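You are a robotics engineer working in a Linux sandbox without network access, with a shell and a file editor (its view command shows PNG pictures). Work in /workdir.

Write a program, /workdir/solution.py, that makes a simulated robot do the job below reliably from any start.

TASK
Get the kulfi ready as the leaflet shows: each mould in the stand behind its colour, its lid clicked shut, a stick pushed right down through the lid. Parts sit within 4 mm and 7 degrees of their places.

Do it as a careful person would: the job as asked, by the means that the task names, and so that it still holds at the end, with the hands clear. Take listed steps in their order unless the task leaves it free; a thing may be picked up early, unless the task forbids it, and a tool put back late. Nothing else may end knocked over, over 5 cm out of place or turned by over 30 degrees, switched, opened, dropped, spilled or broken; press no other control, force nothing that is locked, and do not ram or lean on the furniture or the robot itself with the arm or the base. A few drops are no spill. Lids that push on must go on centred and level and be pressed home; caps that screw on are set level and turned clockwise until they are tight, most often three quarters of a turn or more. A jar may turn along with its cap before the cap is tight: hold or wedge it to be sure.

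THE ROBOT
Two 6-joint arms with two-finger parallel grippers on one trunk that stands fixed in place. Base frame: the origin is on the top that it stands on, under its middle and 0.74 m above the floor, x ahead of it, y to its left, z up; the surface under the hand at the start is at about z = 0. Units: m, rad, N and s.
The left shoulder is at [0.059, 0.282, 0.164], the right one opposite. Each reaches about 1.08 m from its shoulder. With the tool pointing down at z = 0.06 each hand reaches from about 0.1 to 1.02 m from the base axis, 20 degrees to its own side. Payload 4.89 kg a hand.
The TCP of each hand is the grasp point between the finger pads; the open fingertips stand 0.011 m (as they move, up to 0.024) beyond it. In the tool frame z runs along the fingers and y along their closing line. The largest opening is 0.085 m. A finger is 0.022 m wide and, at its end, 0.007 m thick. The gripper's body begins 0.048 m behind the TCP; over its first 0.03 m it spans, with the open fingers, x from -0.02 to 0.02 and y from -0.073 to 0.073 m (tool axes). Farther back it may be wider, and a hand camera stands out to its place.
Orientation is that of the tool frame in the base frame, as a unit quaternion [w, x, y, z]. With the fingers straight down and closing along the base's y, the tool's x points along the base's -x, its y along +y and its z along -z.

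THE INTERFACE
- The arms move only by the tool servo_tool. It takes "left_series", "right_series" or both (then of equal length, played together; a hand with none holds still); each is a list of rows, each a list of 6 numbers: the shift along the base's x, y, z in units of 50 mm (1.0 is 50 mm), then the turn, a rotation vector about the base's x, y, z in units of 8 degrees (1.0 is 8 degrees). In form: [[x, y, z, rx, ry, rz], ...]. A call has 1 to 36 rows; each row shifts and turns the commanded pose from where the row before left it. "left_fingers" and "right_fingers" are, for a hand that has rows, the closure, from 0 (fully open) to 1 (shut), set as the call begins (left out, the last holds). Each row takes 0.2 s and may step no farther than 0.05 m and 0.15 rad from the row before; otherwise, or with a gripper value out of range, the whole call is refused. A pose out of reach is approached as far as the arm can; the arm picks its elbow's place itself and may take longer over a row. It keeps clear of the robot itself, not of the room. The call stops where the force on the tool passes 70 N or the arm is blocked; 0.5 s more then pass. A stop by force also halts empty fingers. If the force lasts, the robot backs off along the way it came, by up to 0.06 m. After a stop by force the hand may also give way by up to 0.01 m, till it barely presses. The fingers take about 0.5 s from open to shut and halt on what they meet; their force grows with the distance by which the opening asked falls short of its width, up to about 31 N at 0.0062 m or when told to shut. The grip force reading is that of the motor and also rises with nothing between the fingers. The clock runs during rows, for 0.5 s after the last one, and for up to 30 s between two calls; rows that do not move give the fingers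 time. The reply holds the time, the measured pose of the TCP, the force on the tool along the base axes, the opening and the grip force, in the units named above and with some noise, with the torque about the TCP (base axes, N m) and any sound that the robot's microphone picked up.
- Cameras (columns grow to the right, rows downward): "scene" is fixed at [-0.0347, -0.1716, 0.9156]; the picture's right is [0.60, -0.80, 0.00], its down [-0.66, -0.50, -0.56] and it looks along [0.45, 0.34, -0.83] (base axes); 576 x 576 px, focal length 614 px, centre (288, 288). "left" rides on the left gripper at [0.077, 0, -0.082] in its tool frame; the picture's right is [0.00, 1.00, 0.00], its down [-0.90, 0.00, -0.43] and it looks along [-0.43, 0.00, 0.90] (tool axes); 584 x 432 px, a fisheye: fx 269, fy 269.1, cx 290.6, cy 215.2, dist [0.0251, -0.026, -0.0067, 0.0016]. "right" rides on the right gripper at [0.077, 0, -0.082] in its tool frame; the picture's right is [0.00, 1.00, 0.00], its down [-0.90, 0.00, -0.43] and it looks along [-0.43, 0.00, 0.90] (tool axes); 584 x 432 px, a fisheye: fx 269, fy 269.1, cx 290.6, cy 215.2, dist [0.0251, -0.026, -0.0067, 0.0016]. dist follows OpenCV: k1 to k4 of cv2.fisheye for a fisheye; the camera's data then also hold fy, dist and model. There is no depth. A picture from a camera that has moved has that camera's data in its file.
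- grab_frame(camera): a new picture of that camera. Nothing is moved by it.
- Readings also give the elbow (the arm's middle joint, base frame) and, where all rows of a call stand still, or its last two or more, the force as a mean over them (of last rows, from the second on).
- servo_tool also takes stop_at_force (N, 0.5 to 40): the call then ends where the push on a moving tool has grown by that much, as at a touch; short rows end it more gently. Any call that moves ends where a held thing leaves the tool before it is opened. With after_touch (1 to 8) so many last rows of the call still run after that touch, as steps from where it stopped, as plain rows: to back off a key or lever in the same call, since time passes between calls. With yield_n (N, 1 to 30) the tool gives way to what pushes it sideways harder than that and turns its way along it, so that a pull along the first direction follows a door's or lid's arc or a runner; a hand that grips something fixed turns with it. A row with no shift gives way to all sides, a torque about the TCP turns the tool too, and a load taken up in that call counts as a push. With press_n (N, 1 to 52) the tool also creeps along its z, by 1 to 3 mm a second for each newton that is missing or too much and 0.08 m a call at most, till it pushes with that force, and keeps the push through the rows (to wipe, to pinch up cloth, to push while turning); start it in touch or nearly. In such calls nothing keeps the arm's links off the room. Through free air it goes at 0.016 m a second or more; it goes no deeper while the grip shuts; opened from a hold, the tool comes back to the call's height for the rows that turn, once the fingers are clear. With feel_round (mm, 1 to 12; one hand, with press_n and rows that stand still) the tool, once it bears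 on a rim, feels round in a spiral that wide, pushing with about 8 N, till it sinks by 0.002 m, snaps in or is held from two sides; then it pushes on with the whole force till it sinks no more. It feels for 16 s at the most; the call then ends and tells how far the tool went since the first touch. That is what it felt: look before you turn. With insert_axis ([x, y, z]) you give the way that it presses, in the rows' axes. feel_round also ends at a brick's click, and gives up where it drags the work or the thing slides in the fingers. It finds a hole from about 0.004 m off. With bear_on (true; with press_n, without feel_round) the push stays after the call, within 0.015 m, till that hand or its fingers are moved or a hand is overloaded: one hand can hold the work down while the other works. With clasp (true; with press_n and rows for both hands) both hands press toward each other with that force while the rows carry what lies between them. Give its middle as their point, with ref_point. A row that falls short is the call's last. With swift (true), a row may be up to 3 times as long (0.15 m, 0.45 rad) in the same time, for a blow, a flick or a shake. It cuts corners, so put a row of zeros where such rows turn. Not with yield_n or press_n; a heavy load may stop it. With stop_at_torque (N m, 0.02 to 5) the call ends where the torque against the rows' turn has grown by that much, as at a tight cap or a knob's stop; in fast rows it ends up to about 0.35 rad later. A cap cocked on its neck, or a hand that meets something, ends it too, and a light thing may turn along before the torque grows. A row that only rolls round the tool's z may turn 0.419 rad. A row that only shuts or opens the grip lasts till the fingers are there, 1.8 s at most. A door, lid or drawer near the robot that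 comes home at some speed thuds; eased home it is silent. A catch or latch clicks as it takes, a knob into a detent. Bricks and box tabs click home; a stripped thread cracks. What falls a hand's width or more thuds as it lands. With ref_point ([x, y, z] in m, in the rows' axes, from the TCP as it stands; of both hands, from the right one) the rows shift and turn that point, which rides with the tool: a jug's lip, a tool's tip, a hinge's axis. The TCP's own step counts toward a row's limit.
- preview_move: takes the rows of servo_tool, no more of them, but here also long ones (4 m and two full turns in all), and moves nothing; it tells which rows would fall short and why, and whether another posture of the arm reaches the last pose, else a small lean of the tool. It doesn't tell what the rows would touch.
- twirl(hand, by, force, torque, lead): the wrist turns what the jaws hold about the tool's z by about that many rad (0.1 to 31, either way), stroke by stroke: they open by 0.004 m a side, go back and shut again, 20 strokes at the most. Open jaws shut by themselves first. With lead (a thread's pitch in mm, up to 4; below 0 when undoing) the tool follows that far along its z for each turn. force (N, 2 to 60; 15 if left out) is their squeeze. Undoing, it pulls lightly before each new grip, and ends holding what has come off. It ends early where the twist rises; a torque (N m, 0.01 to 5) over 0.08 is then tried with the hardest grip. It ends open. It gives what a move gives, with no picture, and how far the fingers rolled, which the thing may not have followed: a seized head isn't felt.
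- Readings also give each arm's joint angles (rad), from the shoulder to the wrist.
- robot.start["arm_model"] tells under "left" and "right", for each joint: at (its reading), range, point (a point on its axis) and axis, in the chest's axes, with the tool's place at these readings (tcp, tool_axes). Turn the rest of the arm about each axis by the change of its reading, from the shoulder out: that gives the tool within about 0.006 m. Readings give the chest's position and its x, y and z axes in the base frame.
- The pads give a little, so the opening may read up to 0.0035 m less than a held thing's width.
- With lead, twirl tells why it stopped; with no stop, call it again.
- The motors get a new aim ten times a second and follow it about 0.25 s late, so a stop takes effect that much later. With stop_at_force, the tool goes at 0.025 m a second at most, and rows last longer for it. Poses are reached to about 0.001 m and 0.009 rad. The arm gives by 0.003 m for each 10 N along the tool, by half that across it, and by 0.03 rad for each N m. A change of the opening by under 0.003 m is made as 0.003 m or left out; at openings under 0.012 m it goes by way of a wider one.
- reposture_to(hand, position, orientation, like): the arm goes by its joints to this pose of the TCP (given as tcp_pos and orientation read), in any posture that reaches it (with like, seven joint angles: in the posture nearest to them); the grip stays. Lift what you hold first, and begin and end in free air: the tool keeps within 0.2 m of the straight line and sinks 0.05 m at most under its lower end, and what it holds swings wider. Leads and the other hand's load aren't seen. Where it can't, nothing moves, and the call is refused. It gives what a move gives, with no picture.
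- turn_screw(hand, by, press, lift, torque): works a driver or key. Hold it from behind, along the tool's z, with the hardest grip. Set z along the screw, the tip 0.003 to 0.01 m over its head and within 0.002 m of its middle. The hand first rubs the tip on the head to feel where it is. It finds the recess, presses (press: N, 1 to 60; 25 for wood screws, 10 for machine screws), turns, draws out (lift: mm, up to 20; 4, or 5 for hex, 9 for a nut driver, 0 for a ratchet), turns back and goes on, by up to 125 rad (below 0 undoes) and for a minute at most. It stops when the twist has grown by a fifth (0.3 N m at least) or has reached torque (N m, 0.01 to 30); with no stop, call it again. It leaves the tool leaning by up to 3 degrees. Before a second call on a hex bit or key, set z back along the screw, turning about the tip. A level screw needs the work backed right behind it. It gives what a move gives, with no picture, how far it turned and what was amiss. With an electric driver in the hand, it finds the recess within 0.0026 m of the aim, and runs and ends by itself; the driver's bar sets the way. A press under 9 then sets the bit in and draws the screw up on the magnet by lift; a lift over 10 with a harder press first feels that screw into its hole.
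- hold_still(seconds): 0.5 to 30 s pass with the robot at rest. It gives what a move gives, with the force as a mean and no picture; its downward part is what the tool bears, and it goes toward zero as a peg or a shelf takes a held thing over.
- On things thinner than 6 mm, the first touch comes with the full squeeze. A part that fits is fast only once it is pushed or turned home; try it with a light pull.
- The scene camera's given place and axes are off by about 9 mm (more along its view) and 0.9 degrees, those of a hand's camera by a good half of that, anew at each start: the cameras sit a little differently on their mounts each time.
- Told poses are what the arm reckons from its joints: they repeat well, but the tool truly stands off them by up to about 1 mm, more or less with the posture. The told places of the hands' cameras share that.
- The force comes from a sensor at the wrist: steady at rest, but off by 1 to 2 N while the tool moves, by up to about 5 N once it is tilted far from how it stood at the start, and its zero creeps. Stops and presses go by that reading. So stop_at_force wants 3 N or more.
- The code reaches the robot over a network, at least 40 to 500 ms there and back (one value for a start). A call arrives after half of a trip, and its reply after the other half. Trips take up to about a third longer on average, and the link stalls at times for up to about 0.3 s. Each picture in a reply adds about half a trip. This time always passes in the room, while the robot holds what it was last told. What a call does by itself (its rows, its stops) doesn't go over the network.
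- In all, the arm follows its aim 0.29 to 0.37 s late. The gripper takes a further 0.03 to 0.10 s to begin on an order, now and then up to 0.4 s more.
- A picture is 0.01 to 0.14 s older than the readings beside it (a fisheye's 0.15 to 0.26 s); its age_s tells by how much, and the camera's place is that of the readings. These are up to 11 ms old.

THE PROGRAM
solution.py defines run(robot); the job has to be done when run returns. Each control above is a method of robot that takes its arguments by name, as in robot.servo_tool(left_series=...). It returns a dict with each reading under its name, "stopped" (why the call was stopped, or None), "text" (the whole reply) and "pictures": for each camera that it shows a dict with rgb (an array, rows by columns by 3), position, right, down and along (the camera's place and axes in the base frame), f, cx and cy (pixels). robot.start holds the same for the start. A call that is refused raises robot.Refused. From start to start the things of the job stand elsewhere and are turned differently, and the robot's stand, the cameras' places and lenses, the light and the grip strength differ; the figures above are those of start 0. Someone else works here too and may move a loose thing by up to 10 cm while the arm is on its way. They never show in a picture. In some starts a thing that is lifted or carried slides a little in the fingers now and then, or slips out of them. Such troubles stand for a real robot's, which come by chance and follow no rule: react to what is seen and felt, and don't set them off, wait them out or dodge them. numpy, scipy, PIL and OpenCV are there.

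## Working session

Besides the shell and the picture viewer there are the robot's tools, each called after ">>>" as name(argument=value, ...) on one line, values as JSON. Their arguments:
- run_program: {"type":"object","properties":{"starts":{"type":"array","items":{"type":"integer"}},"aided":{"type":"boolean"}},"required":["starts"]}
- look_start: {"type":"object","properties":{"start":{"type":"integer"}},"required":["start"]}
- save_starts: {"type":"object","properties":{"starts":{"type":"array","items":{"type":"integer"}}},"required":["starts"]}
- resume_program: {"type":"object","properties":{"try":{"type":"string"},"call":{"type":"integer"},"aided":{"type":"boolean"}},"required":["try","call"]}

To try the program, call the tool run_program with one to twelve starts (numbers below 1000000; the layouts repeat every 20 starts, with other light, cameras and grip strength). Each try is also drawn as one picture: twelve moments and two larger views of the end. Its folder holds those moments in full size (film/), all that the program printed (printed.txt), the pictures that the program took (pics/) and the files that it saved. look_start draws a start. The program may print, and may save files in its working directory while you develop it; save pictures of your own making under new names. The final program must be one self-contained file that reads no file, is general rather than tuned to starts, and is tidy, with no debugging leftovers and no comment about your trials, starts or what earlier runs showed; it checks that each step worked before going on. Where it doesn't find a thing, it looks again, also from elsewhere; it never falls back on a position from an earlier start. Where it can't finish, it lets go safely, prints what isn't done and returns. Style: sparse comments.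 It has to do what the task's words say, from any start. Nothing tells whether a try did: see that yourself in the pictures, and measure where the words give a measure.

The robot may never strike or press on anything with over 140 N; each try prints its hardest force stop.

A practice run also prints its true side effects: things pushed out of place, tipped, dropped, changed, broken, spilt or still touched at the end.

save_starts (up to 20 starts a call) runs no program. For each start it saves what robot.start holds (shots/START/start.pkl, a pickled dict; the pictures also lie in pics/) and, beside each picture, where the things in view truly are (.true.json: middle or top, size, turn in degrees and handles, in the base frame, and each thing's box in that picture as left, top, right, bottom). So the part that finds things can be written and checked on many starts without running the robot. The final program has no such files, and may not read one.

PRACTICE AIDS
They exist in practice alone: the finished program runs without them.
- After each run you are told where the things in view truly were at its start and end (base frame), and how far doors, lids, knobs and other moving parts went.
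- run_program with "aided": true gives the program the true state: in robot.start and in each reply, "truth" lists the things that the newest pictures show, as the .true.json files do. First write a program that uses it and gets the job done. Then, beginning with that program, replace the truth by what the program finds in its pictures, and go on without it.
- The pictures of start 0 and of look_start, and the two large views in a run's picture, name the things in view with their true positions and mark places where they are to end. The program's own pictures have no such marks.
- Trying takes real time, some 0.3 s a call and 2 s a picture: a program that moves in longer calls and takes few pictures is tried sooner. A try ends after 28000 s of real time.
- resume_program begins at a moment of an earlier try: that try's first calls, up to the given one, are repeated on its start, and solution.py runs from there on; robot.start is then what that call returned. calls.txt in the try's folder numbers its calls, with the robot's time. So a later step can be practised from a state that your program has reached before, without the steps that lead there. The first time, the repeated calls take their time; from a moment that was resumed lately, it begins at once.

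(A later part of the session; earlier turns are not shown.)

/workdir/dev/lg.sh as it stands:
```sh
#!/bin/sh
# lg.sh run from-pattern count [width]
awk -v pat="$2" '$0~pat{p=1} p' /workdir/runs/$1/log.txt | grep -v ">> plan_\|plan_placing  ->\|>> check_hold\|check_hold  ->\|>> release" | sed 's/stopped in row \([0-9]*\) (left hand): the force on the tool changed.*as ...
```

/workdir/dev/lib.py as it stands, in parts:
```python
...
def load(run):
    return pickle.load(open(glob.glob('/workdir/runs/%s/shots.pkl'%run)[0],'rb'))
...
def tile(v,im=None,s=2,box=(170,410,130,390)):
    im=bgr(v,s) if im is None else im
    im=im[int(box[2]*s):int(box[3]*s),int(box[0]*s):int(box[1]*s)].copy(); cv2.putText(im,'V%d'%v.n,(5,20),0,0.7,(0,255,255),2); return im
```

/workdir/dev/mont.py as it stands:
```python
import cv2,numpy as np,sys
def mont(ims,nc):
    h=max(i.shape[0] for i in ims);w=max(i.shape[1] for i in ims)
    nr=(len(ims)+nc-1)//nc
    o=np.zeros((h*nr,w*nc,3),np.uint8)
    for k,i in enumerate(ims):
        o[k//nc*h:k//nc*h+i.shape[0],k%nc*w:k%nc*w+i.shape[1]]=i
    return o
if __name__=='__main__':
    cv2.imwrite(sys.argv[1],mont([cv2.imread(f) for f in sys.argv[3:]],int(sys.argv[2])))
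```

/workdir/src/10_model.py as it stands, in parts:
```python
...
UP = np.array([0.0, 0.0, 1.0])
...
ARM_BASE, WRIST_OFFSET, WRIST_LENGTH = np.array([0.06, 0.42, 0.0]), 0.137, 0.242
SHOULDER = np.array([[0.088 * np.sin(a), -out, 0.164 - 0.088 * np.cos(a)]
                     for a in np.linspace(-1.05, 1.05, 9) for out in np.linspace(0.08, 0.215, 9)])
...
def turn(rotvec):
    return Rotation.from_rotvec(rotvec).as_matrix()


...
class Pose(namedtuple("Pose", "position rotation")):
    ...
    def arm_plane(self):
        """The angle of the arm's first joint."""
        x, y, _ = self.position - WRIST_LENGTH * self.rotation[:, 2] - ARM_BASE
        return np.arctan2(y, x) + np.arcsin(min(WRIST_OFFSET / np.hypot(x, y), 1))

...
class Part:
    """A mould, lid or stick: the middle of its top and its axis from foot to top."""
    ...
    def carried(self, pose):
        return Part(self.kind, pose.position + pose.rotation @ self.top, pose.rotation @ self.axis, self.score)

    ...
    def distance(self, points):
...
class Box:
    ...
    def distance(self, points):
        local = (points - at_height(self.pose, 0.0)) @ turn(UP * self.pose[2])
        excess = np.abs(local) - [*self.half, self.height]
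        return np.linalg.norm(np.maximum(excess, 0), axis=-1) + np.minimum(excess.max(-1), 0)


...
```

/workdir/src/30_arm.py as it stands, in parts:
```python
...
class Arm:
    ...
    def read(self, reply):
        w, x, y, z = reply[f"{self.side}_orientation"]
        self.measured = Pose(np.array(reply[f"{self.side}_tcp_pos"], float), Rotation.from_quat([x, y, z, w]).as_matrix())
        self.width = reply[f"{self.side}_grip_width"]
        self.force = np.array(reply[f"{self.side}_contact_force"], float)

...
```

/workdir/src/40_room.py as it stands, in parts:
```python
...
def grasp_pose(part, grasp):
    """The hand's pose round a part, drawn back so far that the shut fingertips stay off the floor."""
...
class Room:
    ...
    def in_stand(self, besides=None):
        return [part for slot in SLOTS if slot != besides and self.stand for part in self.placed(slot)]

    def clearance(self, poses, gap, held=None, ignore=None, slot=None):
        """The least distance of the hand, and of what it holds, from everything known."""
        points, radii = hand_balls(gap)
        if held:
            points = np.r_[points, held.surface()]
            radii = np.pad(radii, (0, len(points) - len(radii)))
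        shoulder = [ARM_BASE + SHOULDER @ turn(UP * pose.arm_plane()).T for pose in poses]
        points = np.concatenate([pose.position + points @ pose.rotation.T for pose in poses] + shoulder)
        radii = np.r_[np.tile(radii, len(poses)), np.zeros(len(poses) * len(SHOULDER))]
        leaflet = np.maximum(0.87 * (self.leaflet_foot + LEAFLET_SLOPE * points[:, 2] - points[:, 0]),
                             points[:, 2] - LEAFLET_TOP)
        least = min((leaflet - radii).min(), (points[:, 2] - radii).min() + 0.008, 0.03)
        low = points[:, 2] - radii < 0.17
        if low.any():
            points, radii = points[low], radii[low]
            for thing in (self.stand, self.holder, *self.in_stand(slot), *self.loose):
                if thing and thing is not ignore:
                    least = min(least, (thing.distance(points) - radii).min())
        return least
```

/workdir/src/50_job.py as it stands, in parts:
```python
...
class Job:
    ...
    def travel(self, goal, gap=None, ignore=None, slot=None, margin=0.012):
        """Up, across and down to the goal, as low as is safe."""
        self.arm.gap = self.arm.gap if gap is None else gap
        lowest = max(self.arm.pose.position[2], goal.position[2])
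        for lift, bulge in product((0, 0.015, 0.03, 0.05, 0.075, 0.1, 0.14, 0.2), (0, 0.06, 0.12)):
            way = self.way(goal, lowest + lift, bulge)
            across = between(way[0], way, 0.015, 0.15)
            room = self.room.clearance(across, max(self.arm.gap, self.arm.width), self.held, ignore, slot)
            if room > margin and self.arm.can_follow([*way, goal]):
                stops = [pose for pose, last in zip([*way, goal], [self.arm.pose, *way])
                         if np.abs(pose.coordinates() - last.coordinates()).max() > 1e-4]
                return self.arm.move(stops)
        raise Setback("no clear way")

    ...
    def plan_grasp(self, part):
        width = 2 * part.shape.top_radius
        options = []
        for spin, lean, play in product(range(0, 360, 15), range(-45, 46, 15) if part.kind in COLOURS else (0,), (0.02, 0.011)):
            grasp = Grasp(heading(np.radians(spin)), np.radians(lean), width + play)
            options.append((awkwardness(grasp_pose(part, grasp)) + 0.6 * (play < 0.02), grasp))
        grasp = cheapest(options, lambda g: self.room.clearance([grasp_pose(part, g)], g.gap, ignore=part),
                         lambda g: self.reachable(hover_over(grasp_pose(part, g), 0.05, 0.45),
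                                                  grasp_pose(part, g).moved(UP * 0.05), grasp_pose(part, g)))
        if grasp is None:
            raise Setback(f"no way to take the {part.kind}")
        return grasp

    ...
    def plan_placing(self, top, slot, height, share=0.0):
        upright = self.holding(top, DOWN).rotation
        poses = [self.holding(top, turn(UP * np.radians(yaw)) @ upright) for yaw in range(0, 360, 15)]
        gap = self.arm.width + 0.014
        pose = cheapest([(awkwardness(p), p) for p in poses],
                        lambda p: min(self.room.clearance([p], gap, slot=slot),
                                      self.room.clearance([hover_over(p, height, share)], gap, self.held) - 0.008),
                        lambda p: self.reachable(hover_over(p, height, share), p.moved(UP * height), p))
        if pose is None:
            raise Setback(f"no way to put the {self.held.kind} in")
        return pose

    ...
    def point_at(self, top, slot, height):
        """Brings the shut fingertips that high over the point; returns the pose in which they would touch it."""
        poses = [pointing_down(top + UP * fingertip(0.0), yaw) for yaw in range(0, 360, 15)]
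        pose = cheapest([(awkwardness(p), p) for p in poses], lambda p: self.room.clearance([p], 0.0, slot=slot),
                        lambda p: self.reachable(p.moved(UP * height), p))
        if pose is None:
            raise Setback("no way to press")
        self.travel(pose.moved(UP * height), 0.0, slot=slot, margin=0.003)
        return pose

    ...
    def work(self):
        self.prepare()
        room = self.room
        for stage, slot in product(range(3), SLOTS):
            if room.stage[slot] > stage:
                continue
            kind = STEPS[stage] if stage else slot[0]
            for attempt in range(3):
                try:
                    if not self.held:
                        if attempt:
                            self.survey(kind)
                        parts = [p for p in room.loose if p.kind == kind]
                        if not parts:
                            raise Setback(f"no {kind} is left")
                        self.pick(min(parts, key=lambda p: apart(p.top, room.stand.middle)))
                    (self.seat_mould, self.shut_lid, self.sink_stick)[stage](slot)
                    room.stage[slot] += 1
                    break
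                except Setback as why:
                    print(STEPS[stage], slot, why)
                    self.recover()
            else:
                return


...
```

>>> run_program(starts=[3,9,10,11,12,16], aided=true)

```text
start 3: the program crashed; ended at 83 s after 70 calls; force stops 0; side effects: kulfi pistachio1 is still touched; picture: runs/009_start3/film.png
truly, at the start (base frame, m): kulfi stand middle [0.223, 0.162, 0.022], turned -93.0 degrees; green mould middle [0.312, 0.435, 0.046], turned -89.0 degrees; bamboo stick middle [0.327, -0.021, 0.064], turned -90.0 degrees; green mould middle [0.201, 0.51, 0.046], turned -89.0 degrees; bamboo stick middle [0.327, -0.057, 0.064], turned -90.0 degrees; orange mould middle [0.203, 0.358, 0.046], turned -89.0 degrees; bamboo stick middle [0.327, -0.093, 0.064], turned -90.0 degrees; orange mould middle [0.311, 0.511, 0.046], turned -89.0 degrees; bamboo stick middle [0.327, -0.129, 0.064], turned -90.0 degrees; pink mould middle [0.202, 0.434, 0.046], turned -89.0 degrees; bamboo stick middle [0.327, -0.165, 0.064], turned -90.0 degrees; pink mould middle [0.313, 0.359, 0.046], turned -89.0 degrees; bamboo stick middle [0.327, -0.201, 0.064], turned -90.0 degrees; mould lid middle [0.159, -0.031, 0.016], turned 90.0 degrees; mould lid middle [0.159, -0.111, 0.016], turned 90.0 degrees; mould lid middle [0.159, -0.191, 0.016], turned 90.0 degrees
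truly, at the end (base frame, m): kulfi stand middle [0.223, 0.162, 0.022], turned -93.0 degrees; green mould middle [0.272, 0.234, 0.045], turned -89.0 degrees; green mould middle [0.201, 0.51, 0.226], turned -89.0 degrees; orange mould middle [0.203, 0.358, 0.046], turned -89.0 degrees; bamboo stick middle [0.327, -0.093, 0.064], turned -90.0 degrees; orange mould middle [0.311, 0.511, 0.046], turned -89.0 degrees; pink mould middle [0.202, 0.434, 0.046], turned -89.0 degrees; pink mould middle [0.313, 0.359, 0.046], turned -89.0 degrees; mould lid middle [0.159, -0.031, 0.016], turned 90.0 degrees; mould lid middle [0.159, -0.111, 0.016], turned 90.0 degrees; mould lid middle [0.159, -0.191, 0.016], turned 90.0 degrees; mould lid middle [0.239, -0.031, 0.016], turned 90.0 degrees; mould lid middle [0.239, -0.111, 0.016], turned 90.0 degrees; mould lid middle [0.239, -0.191, 0.016], turned 90.0 degrees; red chopping board middle [0.257, 0.434, 0.005], turned -89.0 degrees; yellow t-shirt middle [0.53, 0.529, 0.032], its own corners (two of the hem, then the upper outer ends) [[0.451, 0.525, 0.001], [0.523, 0.533, 0.001], [0.579, 0.431, 0.001], [0.475, 0.606, 0.001]], the middle of its top edge [0.614, 0.506, 0.005], 21% lying open
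mould ('green', 1) no clear way
mould ('green', 1) no clear way
mould ('green', 1) no clear way
Traceback (most recent call last):
  File "solution.py", line 1240, in run
    try: _run0(_Spy(robot))
         ~~~~~^^^^^^^^^^^^^
  File "solution.py", line 1146, in run
    job.look_from(pointing_down(OVERVIEWS[0]))
    ~~~~~~~~~~~~~^^^^^^^^^^^^^^^^^^^^^^^^^^^^^
  File "solution.py", line 862, in look_from
    self.travel(pose)
    ~~~~~~~~~~~^^^^^^
  File "solution.py", line 859, in travel
    raise Setback("no clear way")
<run_path>.Setback: no clear way

start 9: the program ran to its end; ended at 784 s after 487 calls; force stops 0; side effects: none; picture: runs/009_start9/film.png
truly, at the start (base frame, m): kulfi stand middle [0.334, 0.193, 0.022], turned -86.0 degrees; green mould middle [0.401, 0.461, 0.046], turned -89.0 degrees; bamboo stick middle [0.427, 0.029, 0.064], turned -90.0 degrees; green mould middle [0.303, 0.545, 0.046], turned 165.0 degrees; bamboo stick middle [0.427, -0.007, 0.064], turned -90.0 degrees; orange mould middle [0.299, 0.401, 0.046], turned 129.0 degrees; bamboo stick middle [0.427, -0.043, 0.064], turned -90.0 degrees; orange mould middle [0.4, 0.537, 0.046], turned -89.0 degrees; bamboo stick middle [0.427, -0.079, 0.064], turned -90.0 degrees; pink mould middle [0.295, 0.478, 0.046], turned -178.0 degrees; bamboo stick middle [0.427, -0.115, 0.064], turned -90.0 degrees; pink mould middle [0.402, 0.385, 0.046], turned -89.0 degrees; bamboo stick middle [0.427, -0.151, 0.064], turned -90.0 degrees; mould lid middle [0.259, 0.019, 0.016], turned 90.0 degrees; mould lid middle [0.259, -0.061, 0.016], turned 90.0 degrees; mould lid middle [0.259, -0.141, 0.016], turned 90.0 degrees
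truly, at the end (base frame, m): kulfi stand middle [0.334, 0.193, 0.022], turned -86.0 degrees; green mould middle [0.374, 0.271, 0.045], turned -89.0 degrees; bamboo stick middle [0.374, 0.272, 0.083], turned -30.0 degrees; green mould middle [0.302, 0.267, 0.045], turned 135.0 degrees; bamboo stick middle [0.302, 0.267, 0.083], turned -135.0 degrees; orange mould middle [0.378, 0.195, 0.045], turned 130.0 degrees; bamboo stick middle [0.379, 0.196, 0.083], turned -45.0 degrees; orange mould middle [0.306, 0.192, 0.045], turned -87.0 degrees; bamboo stick middle [0.305, 0.192, 0.083], turned -138.0 degrees; pink mould middle [0.31, 0.117, 0.045], turned -177.0 degrees; bamboo stick middle [0.383, 0.122, 0.083], turned -28.0 degrees; pink mould middle [0.382, 0.121, 0.045], turned -89.0 degrees; bamboo stick middle [0.311, 0.117, 0.083], turned -79.0 degrees; mould lid middle [0.302, 0.267, 0.079], turned 60.0 degrees; mould lid middle [0.306, 0.192, 0.079], turned 121.0 degrees; mould lid middle [0.31, 0.117, 0.079], turned 91.0 degrees

start 10: the program ran to its end; ended at 97 s after 68 calls; force stops 0; side effects: none; picture: runs/009_start10/film.png
truly, at the start (base frame, m): kulfi stand middle [0.323, 0.199, 0.022], turned -82.0 degrees; green mould middle [0.388, 0.463, 0.046], turned -94.0 degrees; bamboo stick middle [0.427, 0.029, 0.064], turned -90.0 degrees; green mould middle [0.284, 0.548, 0.046], turned -94.0 degrees; bamboo stick middle [0.427, -0.007, 0.064], turned -90.0 degrees; orange mould middle [0.272, 0.396, 0.046], turned -94.0 degrees; bamboo stick middle [0.427, -0.043, 0.064], turned -90.0 degrees; orange mould middle [0.394, 0.539, 0.046], turned -94.0 degrees; bamboo stick middle [0.427, -0.079, 0.064], turned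 -90.0 degrees; pink mould middle [0.278, 0.472, 0.046], turned -94.0 degrees; bamboo stick middle [0.427, -0.115, 0.064], turned -90.0 degrees; pink mould middle [0.382, 0.388, 0.046], turned -94.0 degrees; bamboo stick middle [0.427, -0.151, 0.064], turned -90.0 degrees; mould lid middle [0.259, 0.019, 0.016], turned 90.0 degrees; mould lid middle [0.259, -0.061, 0.016], turned 90.0 degrees; mould lid middle [0.259, -0.141, 0.016], turned 90.0 degrees
truly, at the end (base frame, m): kulfi stand middle [0.323, 0.199, 0.022], turned -82.0 degrees; green mould middle [0.353, 0.555, 0.028], turned 18.0 degrees; bamboo stick middle [0.427, 0.029, 0.064], turned -90.0 degrees; green mould middle [0.357, 0.28, 0.045], turned -94.0 degrees; bamboo stick middle [0.427, -0.007, 0.064], turned -90.0 degrees; orange mould middle [0.272, 0.396, 0.046], turned -94.0 degrees; bamboo stick middle [0.427, -0.043, 0.064], turned -90.0 degrees; orange mould middle [0.394, 0.539, 0.046], turned -94.0 degrees; bamboo stick middle [0.427, -0.079, 0.064], turned -90.0 degrees; pink mould middle [0.278, 0.472, 0.046], turned -94.0 degrees; bamboo stick middle [0.427, -0.115, 0.064], turned -90.0 degrees; pink mould middle [0.382, 0.388, 0.046], turned -94.0 degrees; bamboo stick middle [0.427, -0.151, 0.064], turned -90.0 degrees; mould lid middle [0.259, 0.019, 0.016], turned 90.0 degrees; mould lid middle [0.259, -0.061, 0.016], turned 90.0 degrees; mould lid middle [0.259, -0.141, 0.016], turned 90.0 degrees
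mould ('green', 0) the green isn't where it was
mould ('green', 1) no green is left
mould ('green', 1) no green is left
mould ('green', 1) no green is left

start 11: the program ran to its end; ended at 656 s after 478 calls; force stops 0; side effects: none; picture: runs/009_start11/film.png
truly, at the start (base frame, m): kulfi stand middle [0.335, 0.209, 0.022], turned -99.0 degrees; green mould middle [0.397, 0.467, 0.046], turned -90.0 degrees; bamboo stick middle [0.427, 0.029, 0.064], turned -90.0 degrees; green mould middle [0.287, 0.543, 0.046], turned -90.0 degrees; bamboo stick middle [0.427, -0.007, 0.064], turned -90.0 degrees; orange mould middle [0.287, 0.391, 0.046], turned -90.0 degrees; bamboo stick middle [0.427, -0.043, 0.064], turned -90.0 degrees; orange mould middle [0.396, 0.557, 0.046], turned 72.0 degrees; bamboo stick middle [0.427, -0.079, 0.064], turned -90.0 degrees; pink mould middle [0.287, 0.467, 0.046], turned -90.0 degrees; bamboo stick middle [0.427, -0.115, 0.064], turned -90.0 degrees; pink mould middle [0.388, 0.396, 0.046], turned 13.0 degrees; bamboo stick middle [0.427, -0.151, 0.064], turned -90.0 degrees; mould lid middle [0.259, 0.019, 0.016], turned 90.0 degrees; mould lid middle [0.259, -0.061, 0.016], turned 90.0 degrees; mould lid middle [0.259, -0.141, 0.016], turned 90.0 degrees
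truly, at the end (base frame, m): kulfi stand middle [0.335, 0.209, 0.022], turned -99.0 degrees; green mould middle [0.39, 0.277, 0.045], turned -120.0 degrees; bamboo stick middle [0.391, 0.277, 0.083], turned -31.0 degrees; green mould middle [0.319, 0.287, 0.045], turned -90.0 degrees; bamboo stick middle [0.32, 0.287, 0.083], turned -150.0 degrees; orange mould middle [0.379, 0.202, 0.045], turned -90.0 degrees; bamboo stick middle [0.38, 0.202, 0.083], turned -30.0 degrees; orange mould middle [0.308, 0.213, 0.045], turned 72.0 degrees; bamboo stick middle [0.309, 0.213, 0.083], turned -30.0 degrees; pink mould middle [0.297, 0.139, 0.045], turned -90.0 degrees; bamboo stick middle [0.367, 0.129, 0.083], turned -151.0 degrees; pink mould middle [0.367, 0.129, 0.045], turned 7.0 degrees; bamboo stick middle [0.296, 0.138, 0.083], turned -90.0 degrees; mould lid middle [0.319, 0.287, 0.079], turned 90.0 degrees; mould lid middle [0.308, 0.213, 0.079], turned 105.0 degrees; mould lid middle [0.297, 0.139, 0.079], turned 105.0 degrees

start 12: the program crashed; ended at 88 s after 61 calls; force stops 0; side effects: kulfi pistachio1 is still touched; picture: runs/009_start12/film.png
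truly, at the start (base frame, m): kulfi stand middle [0.257, 0.201, 0.022], turned -92.0 degrees; green mould middle [0.346, 0.468, 0.046], turned -83.0 degrees; bamboo stick middle [0.377, 0.029, 0.064], turned -90.0 degrees; green mould middle [0.228, 0.53, 0.046], turned -83.0 degrees; bamboo stick middle [0.377, -0.007, 0.064], turned -90.0 degrees; orange mould middle [0.246, 0.379, 0.046], turned -83.0 degrees; bamboo stick middle [0.377, -0.043, 0.064], turned -90.0 degrees; orange mould middle [0.337, 0.543, 0.046], turned -83.0 degrees; bamboo stick middle [0.377, -0.079, 0.064], turned -90.0 degrees; pink mould middle [0.237, 0.455, 0.046], turned -83.0 degrees; bamboo stick middle [0.377, -0.115, 0.064], turned -90.0 degrees; pink mould middle [0.355, 0.392, 0.046], turned -83.0 degrees; bamboo stick middle [0.377, -0.151, 0.064], turned -90.0 degrees; mould lid middle [0.209, 0.019, 0.016], turned 90.0 degrees; mould lid middle [0.209, -0.061, 0.016], turned 90.0 degrees; mould lid middle [0.209, -0.141, 0.016], turned 90.0 degrees
truly, at the end (base frame, m): kulfi stand middle [0.257, 0.201, 0.022], turned -92.0 degrees; green mould middle [0.304, 0.274, 0.045], turned -83.0 degrees; bamboo stick middle [0.377, 0.029, 0.064], turned -90.0 degrees; green mould middle [0.227, 0.53, 0.226], turned -83.0 degrees; bamboo stick middle [0.377, -0.007, 0.064], turned -90.0 degrees; orange mould middle [0.246, 0.379, 0.046], turned -83.0 degrees; bamboo stick middle [0.377, -0.043, 0.064], turned -90.0 degrees; orange mould middle [0.337, 0.543, 0.046], turned -83.0 degrees; bamboo stick middle [0.377, -0.079, 0.064], turned -90.0 degrees; pink mould middle [0.237, 0.455, 0.046], turned -83.0 degrees; bamboo stick middle [0.377, -0.115, 0.064], turned -90.0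 degrees; pink mould middle [0.355, 0.392, 0.046], turned -83.0 degrees; bamboo stick middle [0.377, -0.151, 0.064], turned -90.0 degrees; mould lid middle [0.209, 0.019, 0.016], turned 90.0 degrees; mould lid middle [0.209, -0.061, 0.016], turned 90.0 degrees; mould lid middle [0.209, -0.141, 0.016], turned 90.0 degrees
mould ('green', 1) no clear way
mould ('green', 1) no clear way
mould ('green', 1) no clear way
Traceback (most recent call last):
  File "solution.py", line 1240, in run
    try: _run0(_Spy(robot))
         ~~~~~^^^^^^^^^^^^^
  File "solution.py", line 1146, in run
    job.look_from(pointing_down(OVERVIEWS[0]))
    ~~~~~~~~~~~~~^^^^^^^^^^^^^^^^^^^^^^^^^^^^^
  File "solution.py", line 862, in look_from
    self.travel(pose)
    ~~~~~~~~~~~^^^^^^
  File "solution.py", line 859, in travel
    raise Setback("no clear way")
<run_path>.Setback: no clear way

start 16: the program ran to its end; ended at 580 s after 483 calls; force stops 0; side effects: none; picture: runs/009_start16/film.png
truly, at the start (base frame, m): kulfi stand middle [0.335, 0.192, 0.022], turned -91.0 degrees; green mould middle [0.406, 0.444, 0.046], turned -92.0 degrees; bamboo stick middle [0.427, 0.029, 0.064], turned -90.0 degrees; green mould middle [0.299, 0.525, 0.046], turned -92.0 degrees; bamboo stick middle [0.427, -0.007, 0.064], turned -90.0 degrees; orange mould middle [0.293, 0.373, 0.046], turned -92.0 degrees; bamboo stick middle [0.427, -0.043, 0.064], turned -90.0 degrees; orange mould middle [0.409, 0.52, 0.046], turned -92.0 degrees; bamboo stick middle [0.427, -0.079, 0.064], turned -90.0 degrees; pink mould middle [0.296, 0.449, 0.046], turned -92.0 degrees; bamboo stick middle [0.427, -0.115, 0.064], turned -90.0 degrees; pink mould middle [0.403, 0.369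, 0.046], turned -92.0 degrees; bamboo stick middle [0.427, -0.151, 0.064], turned -90.0 degrees; mould lid middle [0.259, 0.019, 0.016], turned 90.0 degrees; mould lid middle [0.259, -0.061, 0.016], turned 90.0 degrees; mould lid middle [0.259, -0.141, 0.016], turned 90.0 degrees
truly, at the end (base frame, m): kulfi stand middle [0.335, 0.192, 0.022], turned -91.0 degrees; green mould middle [0.381, 0.265, 0.045], turned -91.0 degrees; bamboo stick middle [0.381, 0.265, 0.083], turned -150.0 degrees; green mould middle [0.308, 0.267, 0.045], turned -91.0 degrees; bamboo stick middle [0.307, 0.266, 0.083], turned -29.0 degrees; orange mould middle [0.379, 0.191, 0.045], turned -90.0 degrees; bamboo stick middle [0.379, 0.191, 0.083], turned -30.0 degrees; orange mould middle [0.307, 0.192, 0.045], turned -92.0 degrees; bamboo stick middle [0.308, 0.192, 0.083], turned -152.0 degrees; pink mould middle [0.305, 0.117, 0.045], turned -90.0 degrees; bamboo stick middle [0.379, 0.116, 0.083], turned -29.0 degrees; pink mould middle [0.378, 0.116, 0.045], turned -93.0 degrees; bamboo stick middle [0.305, 0.117, 0.083], turned -91.0 degrees; mould lid middle [0.308, 0.267, 0.079], turned 60.0 degrees; mould lid middle [0.307, 0.192, 0.079], turned 121.0 degrees; mould lid middle [0.305, 0.117, 0.079], turned 120.0 degrees
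```

```bash
cd /workdir && grep -n "preview\|text" runs/009_start3/log.txt | cut -c1-260 | awk '{k=substr($0,index($0,":")); if(!(k in s)){s[k]=1; print}}' | head -14; dev/lg.sh 009_start3 'pick.*green.*\(20' 40 200 | grep -v preview; echo; dev/lg.sh 009_start10 'pick' 14 220
```

```text
57:      preview row 5, 6, 7, 8, 9, 10 (row 5: the arm would meet the robot's body; short by 0.025 m and 0.017 rad; no clear posture reaches the last pose from here; i
58:      preview row 5, 6, 7, 8, 9, 10 (row 5: the arm would meet the robot's body; short by 0.026 m and 0.035 rad; no clear posture reaches the last pose from here; i
59:      preview row 5, 6, 7, 8, 9, 10 (row 5: the arm would meet the robot's body; short by 0.024 m and 0.017 rad; no clear posture reaches the last pose from here; i
60:      preview row 6, 7, 8, 9, 10, 11 (row 6: the arm would meet the robot's body; short by 0.053 m and 0.087 rad; no clear posture reaches the last pose from here; 
61:      preview row 5, 6, 7, 8, 9, 10 (row 5: the arm would meet the robot's body; short by 0.025 m and 0.035 rad; no clear posture reaches the last pose from here; i
62:      preview row 6, 7, 8, 9, 10, 11 (row 6: the arm would meet the robot's body; short by 0.05 m and 0.105 rad; no clear posture reaches the last pose from here)
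63:      preview row 5, 6, 7, 8, 9, 10 (row 5: the arm would meet the robot's body; short by 0.049 m and 0.07 rad; no clear posture reaches the last pose from here)
64:      preview row 5, 6, 7, 8, 9, 10 (row 5: the arm would meet the robot's body; short by 0.055 m and 0.122 rad; no clear posture reaches the last pose from here)

>> pick [green[(387.7 462.8 83.0) s0.62]] call 23
plan_grasp  -> G[[0. 1. 0.] 0 0.062] 
#26 t46 rows20  -> (422.9 462.5 123.1) w62.4 g0 F[0.2, 0.4, 0.8]  
LOOK V7 P[(422.9 462.5 123.1) lean0,-0 tw-0] held None orange mould [0.394, 0.539, 0.046] t0 z[0.009, 0.083] | pink mould [0.382, 0.388, 0.046] t0 z[0.009, 0.083]
fit [[V7], green[(387.7 462.8 83.0) s0.62]] -> green[(392.0 457.1 83.0) s0.12] 
!! pick the green isn't where it was
>> recover [] call 27
#28 t48 rows2  -> (422.8 462.4 123.1) w76.4 g0 F[0.3, 0.0, 0.4]  
#29 t49 rows4  -> (422.3 462.1 183.1) w76.4 g0 F[0.5, 0.3, -0.1]  
>> survey [green] call 29
#31 t54 rows17  -> (289.9 130.1 360.3) w76.4 g0 F[0.4, 1.0, -0.1]  
LOOK V8 P[(289.9 130.1 360.3) lean0,-0 tw-0] held None bamboo stick [0.427, 0.029, 0.064] t0 z[0.009, 0.119] | kulfi stand [0.323, 0.199, 0.022] t0 z[0.0, 0.044]
find_standing_moulds [V8] -> [orange[(393.4 538.6 83.0) s0.81], orange[(273.3 395.6 83.0) s0.76], green[(284.1 549.3 83.0) s0.66], pink[(381.0 386.3 83.0) s0.61], pink[(279.2 469.7 83.0) s0.57]] 
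>> pick [green[(284.1 549.3 83.0) s0.66]] call 32awk: warning: escape sequence `\(' treated as plain `('
awk: cmd. line:1: (FILENAME=/workdir/runs/009_start3/log.txt FNR=1) fatal: invalid regexp: unbalanced (: /pick.*green.*(20/
```

View /workdir/runs/009_start9/film.png

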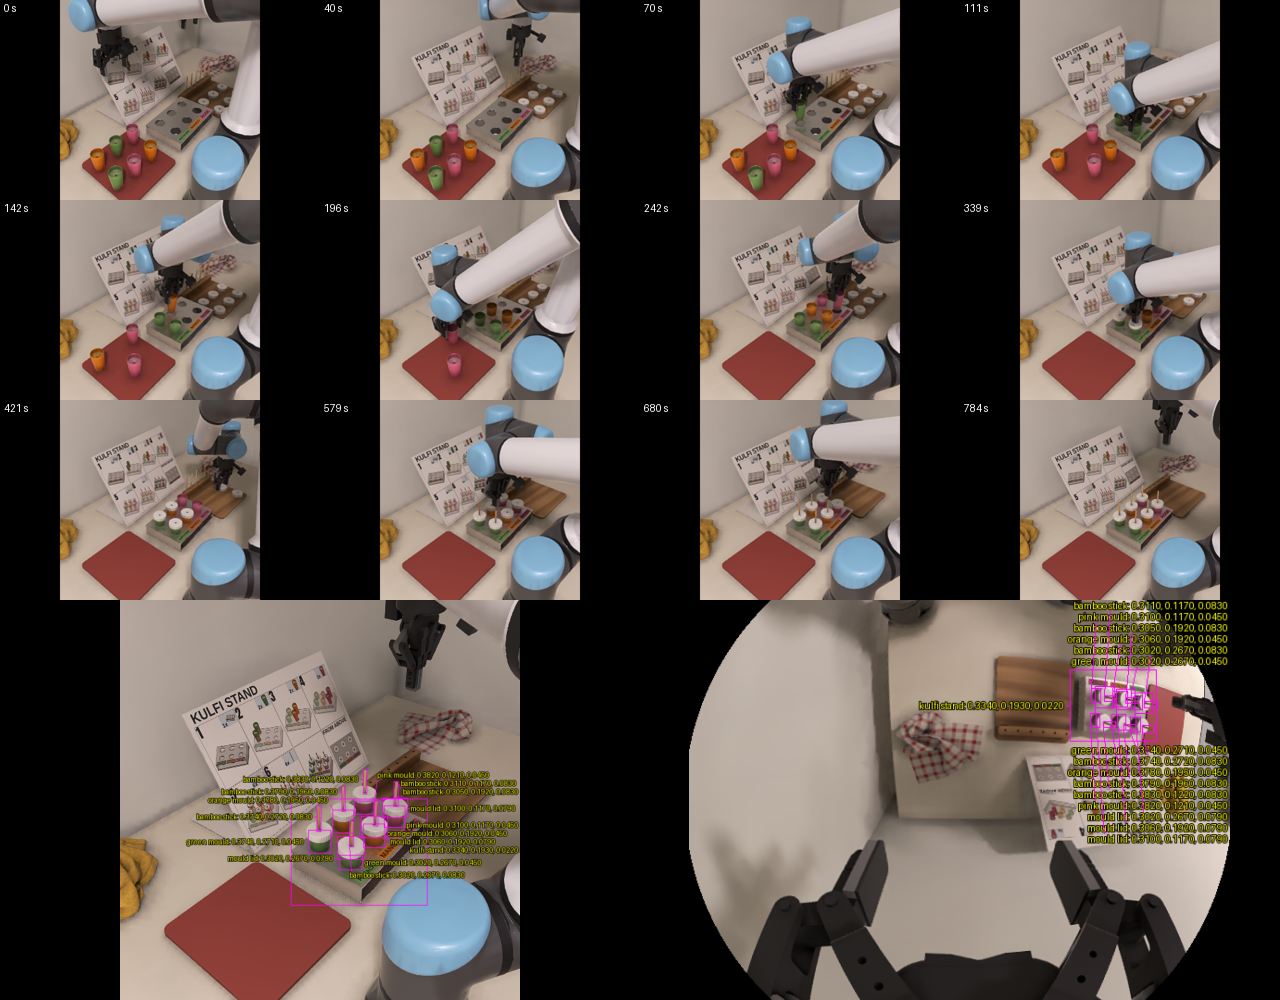

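```bash
cd /workdir && sed -n 54,200p runs/009_start3/log.txt | grep -v "preview" | cut -c1-200 | head -30; grep -c preview runs/009_start3/log.txt; sed -n 54,400p runs/009_start3/log.txt | grep "preview" | tail -40 | cut -c1-170 | awk 'NR%6==0'
cat > dev/slides.py <<'E'
from lib import *
NAME={'lid':'mould lid','stick':'bamboo stick'}
for run in sys.argv[1:]:
  for r in sorted(glob.glob('runs/'+run)):
    S=load(r[5:]); out=[]; n=0; last=None
    for k,d in enumerate(S):
        if d['held'] and d['truth'] and (k==0 or not S[k-1]['held']):
            p=Part(*d['held']).carried(Pose(d['tcp'],d['R'])); n+=1
            T=[t for t in d['truth'] if t['name']==NAME.get(p.kind,p.kind+' mould')]
            t=min(T,key=lambda t:np.linalg.norm(t['centre']-p.middle)) if T else None
            if t is None or (p.kind=='lid' and np.linalg.norm(t['centre']-p.middle)>0.03 and d['w']>0.01): continue
            e=(t['centre']-p.middle)@d['R']*1e3
            if np.abs(e).max()>3 or abs(t['tilt']-p.tilt)>2: out.append('V%d %s e%s tilt %s/%.0f w%.1f'%(k,p.kind,e.round(1),t['tilt'],p.tilt,d['w']*1e3))
    print(r,n,out)
E
python3 dev/slides.py '007_*' '009_*'; grep -h "!!\|thud" runs/009_start{9,11,16}/log.txt
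```

```text
    fit [[V10], green[(271.3 233.9 82.0) tilt0.0 s0.00]] -> green[(271.2 233.7 82.0) tilt0.0 s0.72] 
>> pick [green[(201.0 508.4 83.0) tilt0.0 s0.66]] call 44
>> plan_grasp [green[(201.0 508.4 83.0) tilt0.0 s0.66]] call 44
    plan_grasp  -> G[[0.71 0.71 0.  ] 30 0.062] 
      #57 t70 rows15  -> (208.8 499.9 123.4) w62.0 g0 F[-0.7, 0.3, -0.6]  
    LOOK V11 P[(208.8 499.9 123.4) lean21,21 tw-45] held None green mould [0.201, 0.51, 0.046] t0 z[0.009, 0.083] | pink mould [0.202, 0.434, 0.046] t0 z[0.009, 0.083]
    fit [[V11], green[(201.0 508.4 83.0) tilt0.0 s0.66]] -> green[(201.4 508.7 83.0) tilt0.0 s0.80] 
      #60 t72 rows5  -> (201.2 508.7 114.8) w62.0 g0 F[-1.2, -0.3, -0.4]  
      #61 t74 rows9 {'stop_at_force': 5} -> (201.5 509.0 79.2) w62.0 g0 F[-1.5, 0.4, 0.3]  
    LOOK V12 P[(201.5 509.0 79.2) lean21,21 tw-45] held None green mould [0.201, 0.51, 0.046] t0 z[0.009, 0.083] | pink mould [0.202, 0.434, 0.046] t0 z[0.009, 0.083]
    fit [[V11, V12], green[(201.4 508.7 83.0) tilt0.0 s0.80]] -> green[(201.6 508.6 81.1) tilt0.0 s0.78] 
      #63 t75 rows2 {'stop_at_force': 5} -> (201.4 509.3 77.3) w62.0 g0 F[-1.5, -0.3, 0.7]  
      #64 t77 rows2  -> (201.4 509.1 77.5) w40.5 g45 F[-0.9, 0.0, 0.1]  
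>> seat_mould [[green, 1]] call 64
>> plan_placing [(199.4 238.1 82.0), [green, 1], 0.06, 0] call 64
    plan_placing  -> P[(198.9 238.1 78.4) lean-0,30 tw0] 
!! seat_mould no clear way
>> recover [] call 65
      #66 t79 rows4  -> (201.3 508.5 136.9) w40.5 g44 F[-0.8, 0.0, -0.7]  
>> seat_mould [[green, 1]] call 66
>> plan_placing [(199.4 238.1 82.0), [green, 1], 0.06, 0] call 66
    plan_placing  -> P[(198.9 238.1 78.4) lean-0,30 tw0] 
!! seat_mould no clear way
>> recover [] call 67
      #68 t81 rows4  -> (201.5 508.5 196.7) w40.5 g44 F[-0.7, 0.0, -0.6]  
>> seat_mould [[green, 1]] call 68
>> plan_placing [(199.4 238.1 82.0), [green, 1], 0.06, 0] call 68
    plan_placing  -> P[(198.9 238.1 78.4) lean-0,30 tw0] 
!! seat_mould no clear way
>> recover [] call 69
9
      preview row 6, 7, 8, 9, 10, 11 (row 6: the arm would meet the robot's body; short by 0.05 m and 0.105 rad; no clear posture reaches the last pose from here)
runs/007_start0 14 ['V53 stick e[ 9.4 -0.7  2.4] tilt 0/0 w5.3', 'V61 stick e[ 6.4 -0.5 -2.7] tilt 0/0 w5.3']
runs/007_start2 17 ['V53 stick e[ 7.8  0.  -3.7] tilt 0/0 w5.0', 'V65 stick e[8.6 0.3 1.6] tilt 0/0 w5.0', 'V70 stick e[ 7.8  0.1 -1.7] tilt 0/0 w5.0', 'V75 stick e[0.9 0.2 3.2] tilt 1/0 w5.0']
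runs/007_start3 1 []
runs/007_start5 17 ['V51 stick e[ 7.  -0.4 -2.2] tilt 0/0 w5.0', 'V60 stick e[ 6.8  0.1 -3. ] tilt 0/0 w5.0', 'V65 stick e[ 3.6 -5.5 27. ] tilt 8/0 w6.1', 'V70 stick e[ 5.7 -0.3 -6.6] tilt 0/0 w5.0']
runs/009_start10 1 []
runs/009_start11 18 []
runs/009_start12 1 []
runs/009_start16 18 []
runs/009_start3 1 []
runs/009_start9 18 ['V70 stick e[ 4.1 -0.  -0.2] tilt 1/0 w5.3']
```

```bash
cd /workdir && python3 - <<'E'
def sub(f,a,b):
    s=open(f).read(); assert s.count(a)==1,(f,a,s.count(a)); open(f,'w').write(s.replace(a,b))
M='src/10_model.py'; V='src/20_vision.py'; A='src/30_arm.py'; R='src/40_room.py'; J='src/50_job.py'; D='src/90_dev.py'
sub(R,'''        shoulder = [ARM_BASE + SHOULDER @ turn(UP * pose.arm_plane()).T for pose in poses]
        points = np.concatenate([pose.position + points @ pose.rotation.T for pose in poses] + shoulder)
        radii = np.r_[np.tile(radii, len(poses)), np.zeros(len(poses) * len(SHOULDER))]
''','''        points = np.concatenate([pose.position + points @ pose.rotation.T for pose in poses])
        radii = np.tile(radii, len(poses))
''')
sub(R,'''    def clearance(self''','''    def shoulder_room(self, poses):
        """The least distance from the parts of the housing at the foot of the upper arm, which swings low."""
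        points = np.concatenate([ARM_BASE + SHOULDER @ turn(UP * pose.arm_plane()).T for pose in poses])
        return min([0.03] + [part.distance(points).min() for part in (*self.loose, *self.in_stand())])

    def room_at(self, pose, gap, **besides):
        return min(self.clearance([pose], gap, **besides), self.shoulder_room([pose]))

    def clearance(self''')
sub(J,'''        for lift, bulge in product''','''        tight = min(self.room.shoulder_room([self.arm.pose, goal]), 0.006) - 0.003
        for lift, bulge in product''')
sub(J,'if room > margin and self.arm.can_follow','if room > margin and self.room.shoulder_room(across) > tight and self.arm.can_follow')
sub(J,'self.room.clearance([grasp_pose(part, g)], g.gap, ignore=part)','self.room.room_at(grasp_pose(part, g), g.gap, ignore=part)')
sub(J,'min(self.room.clearance([p], gap, slot=slot),','min(self.room.room_at(p, gap, slot=slot),')
sub(J,'self.room.clearance([p], 0.0, slot=slot)','self.room.room_at(p, 0.0, slot=slot)')
sub(J,'if room.stage[slot] > stage:','if room.stage[slot] != stage:')
sub(J,'''            else:
                return
''','''            else:
                if self.held:
                    return
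''')
E
./build.sh
```

```text
1251 solution.py
```

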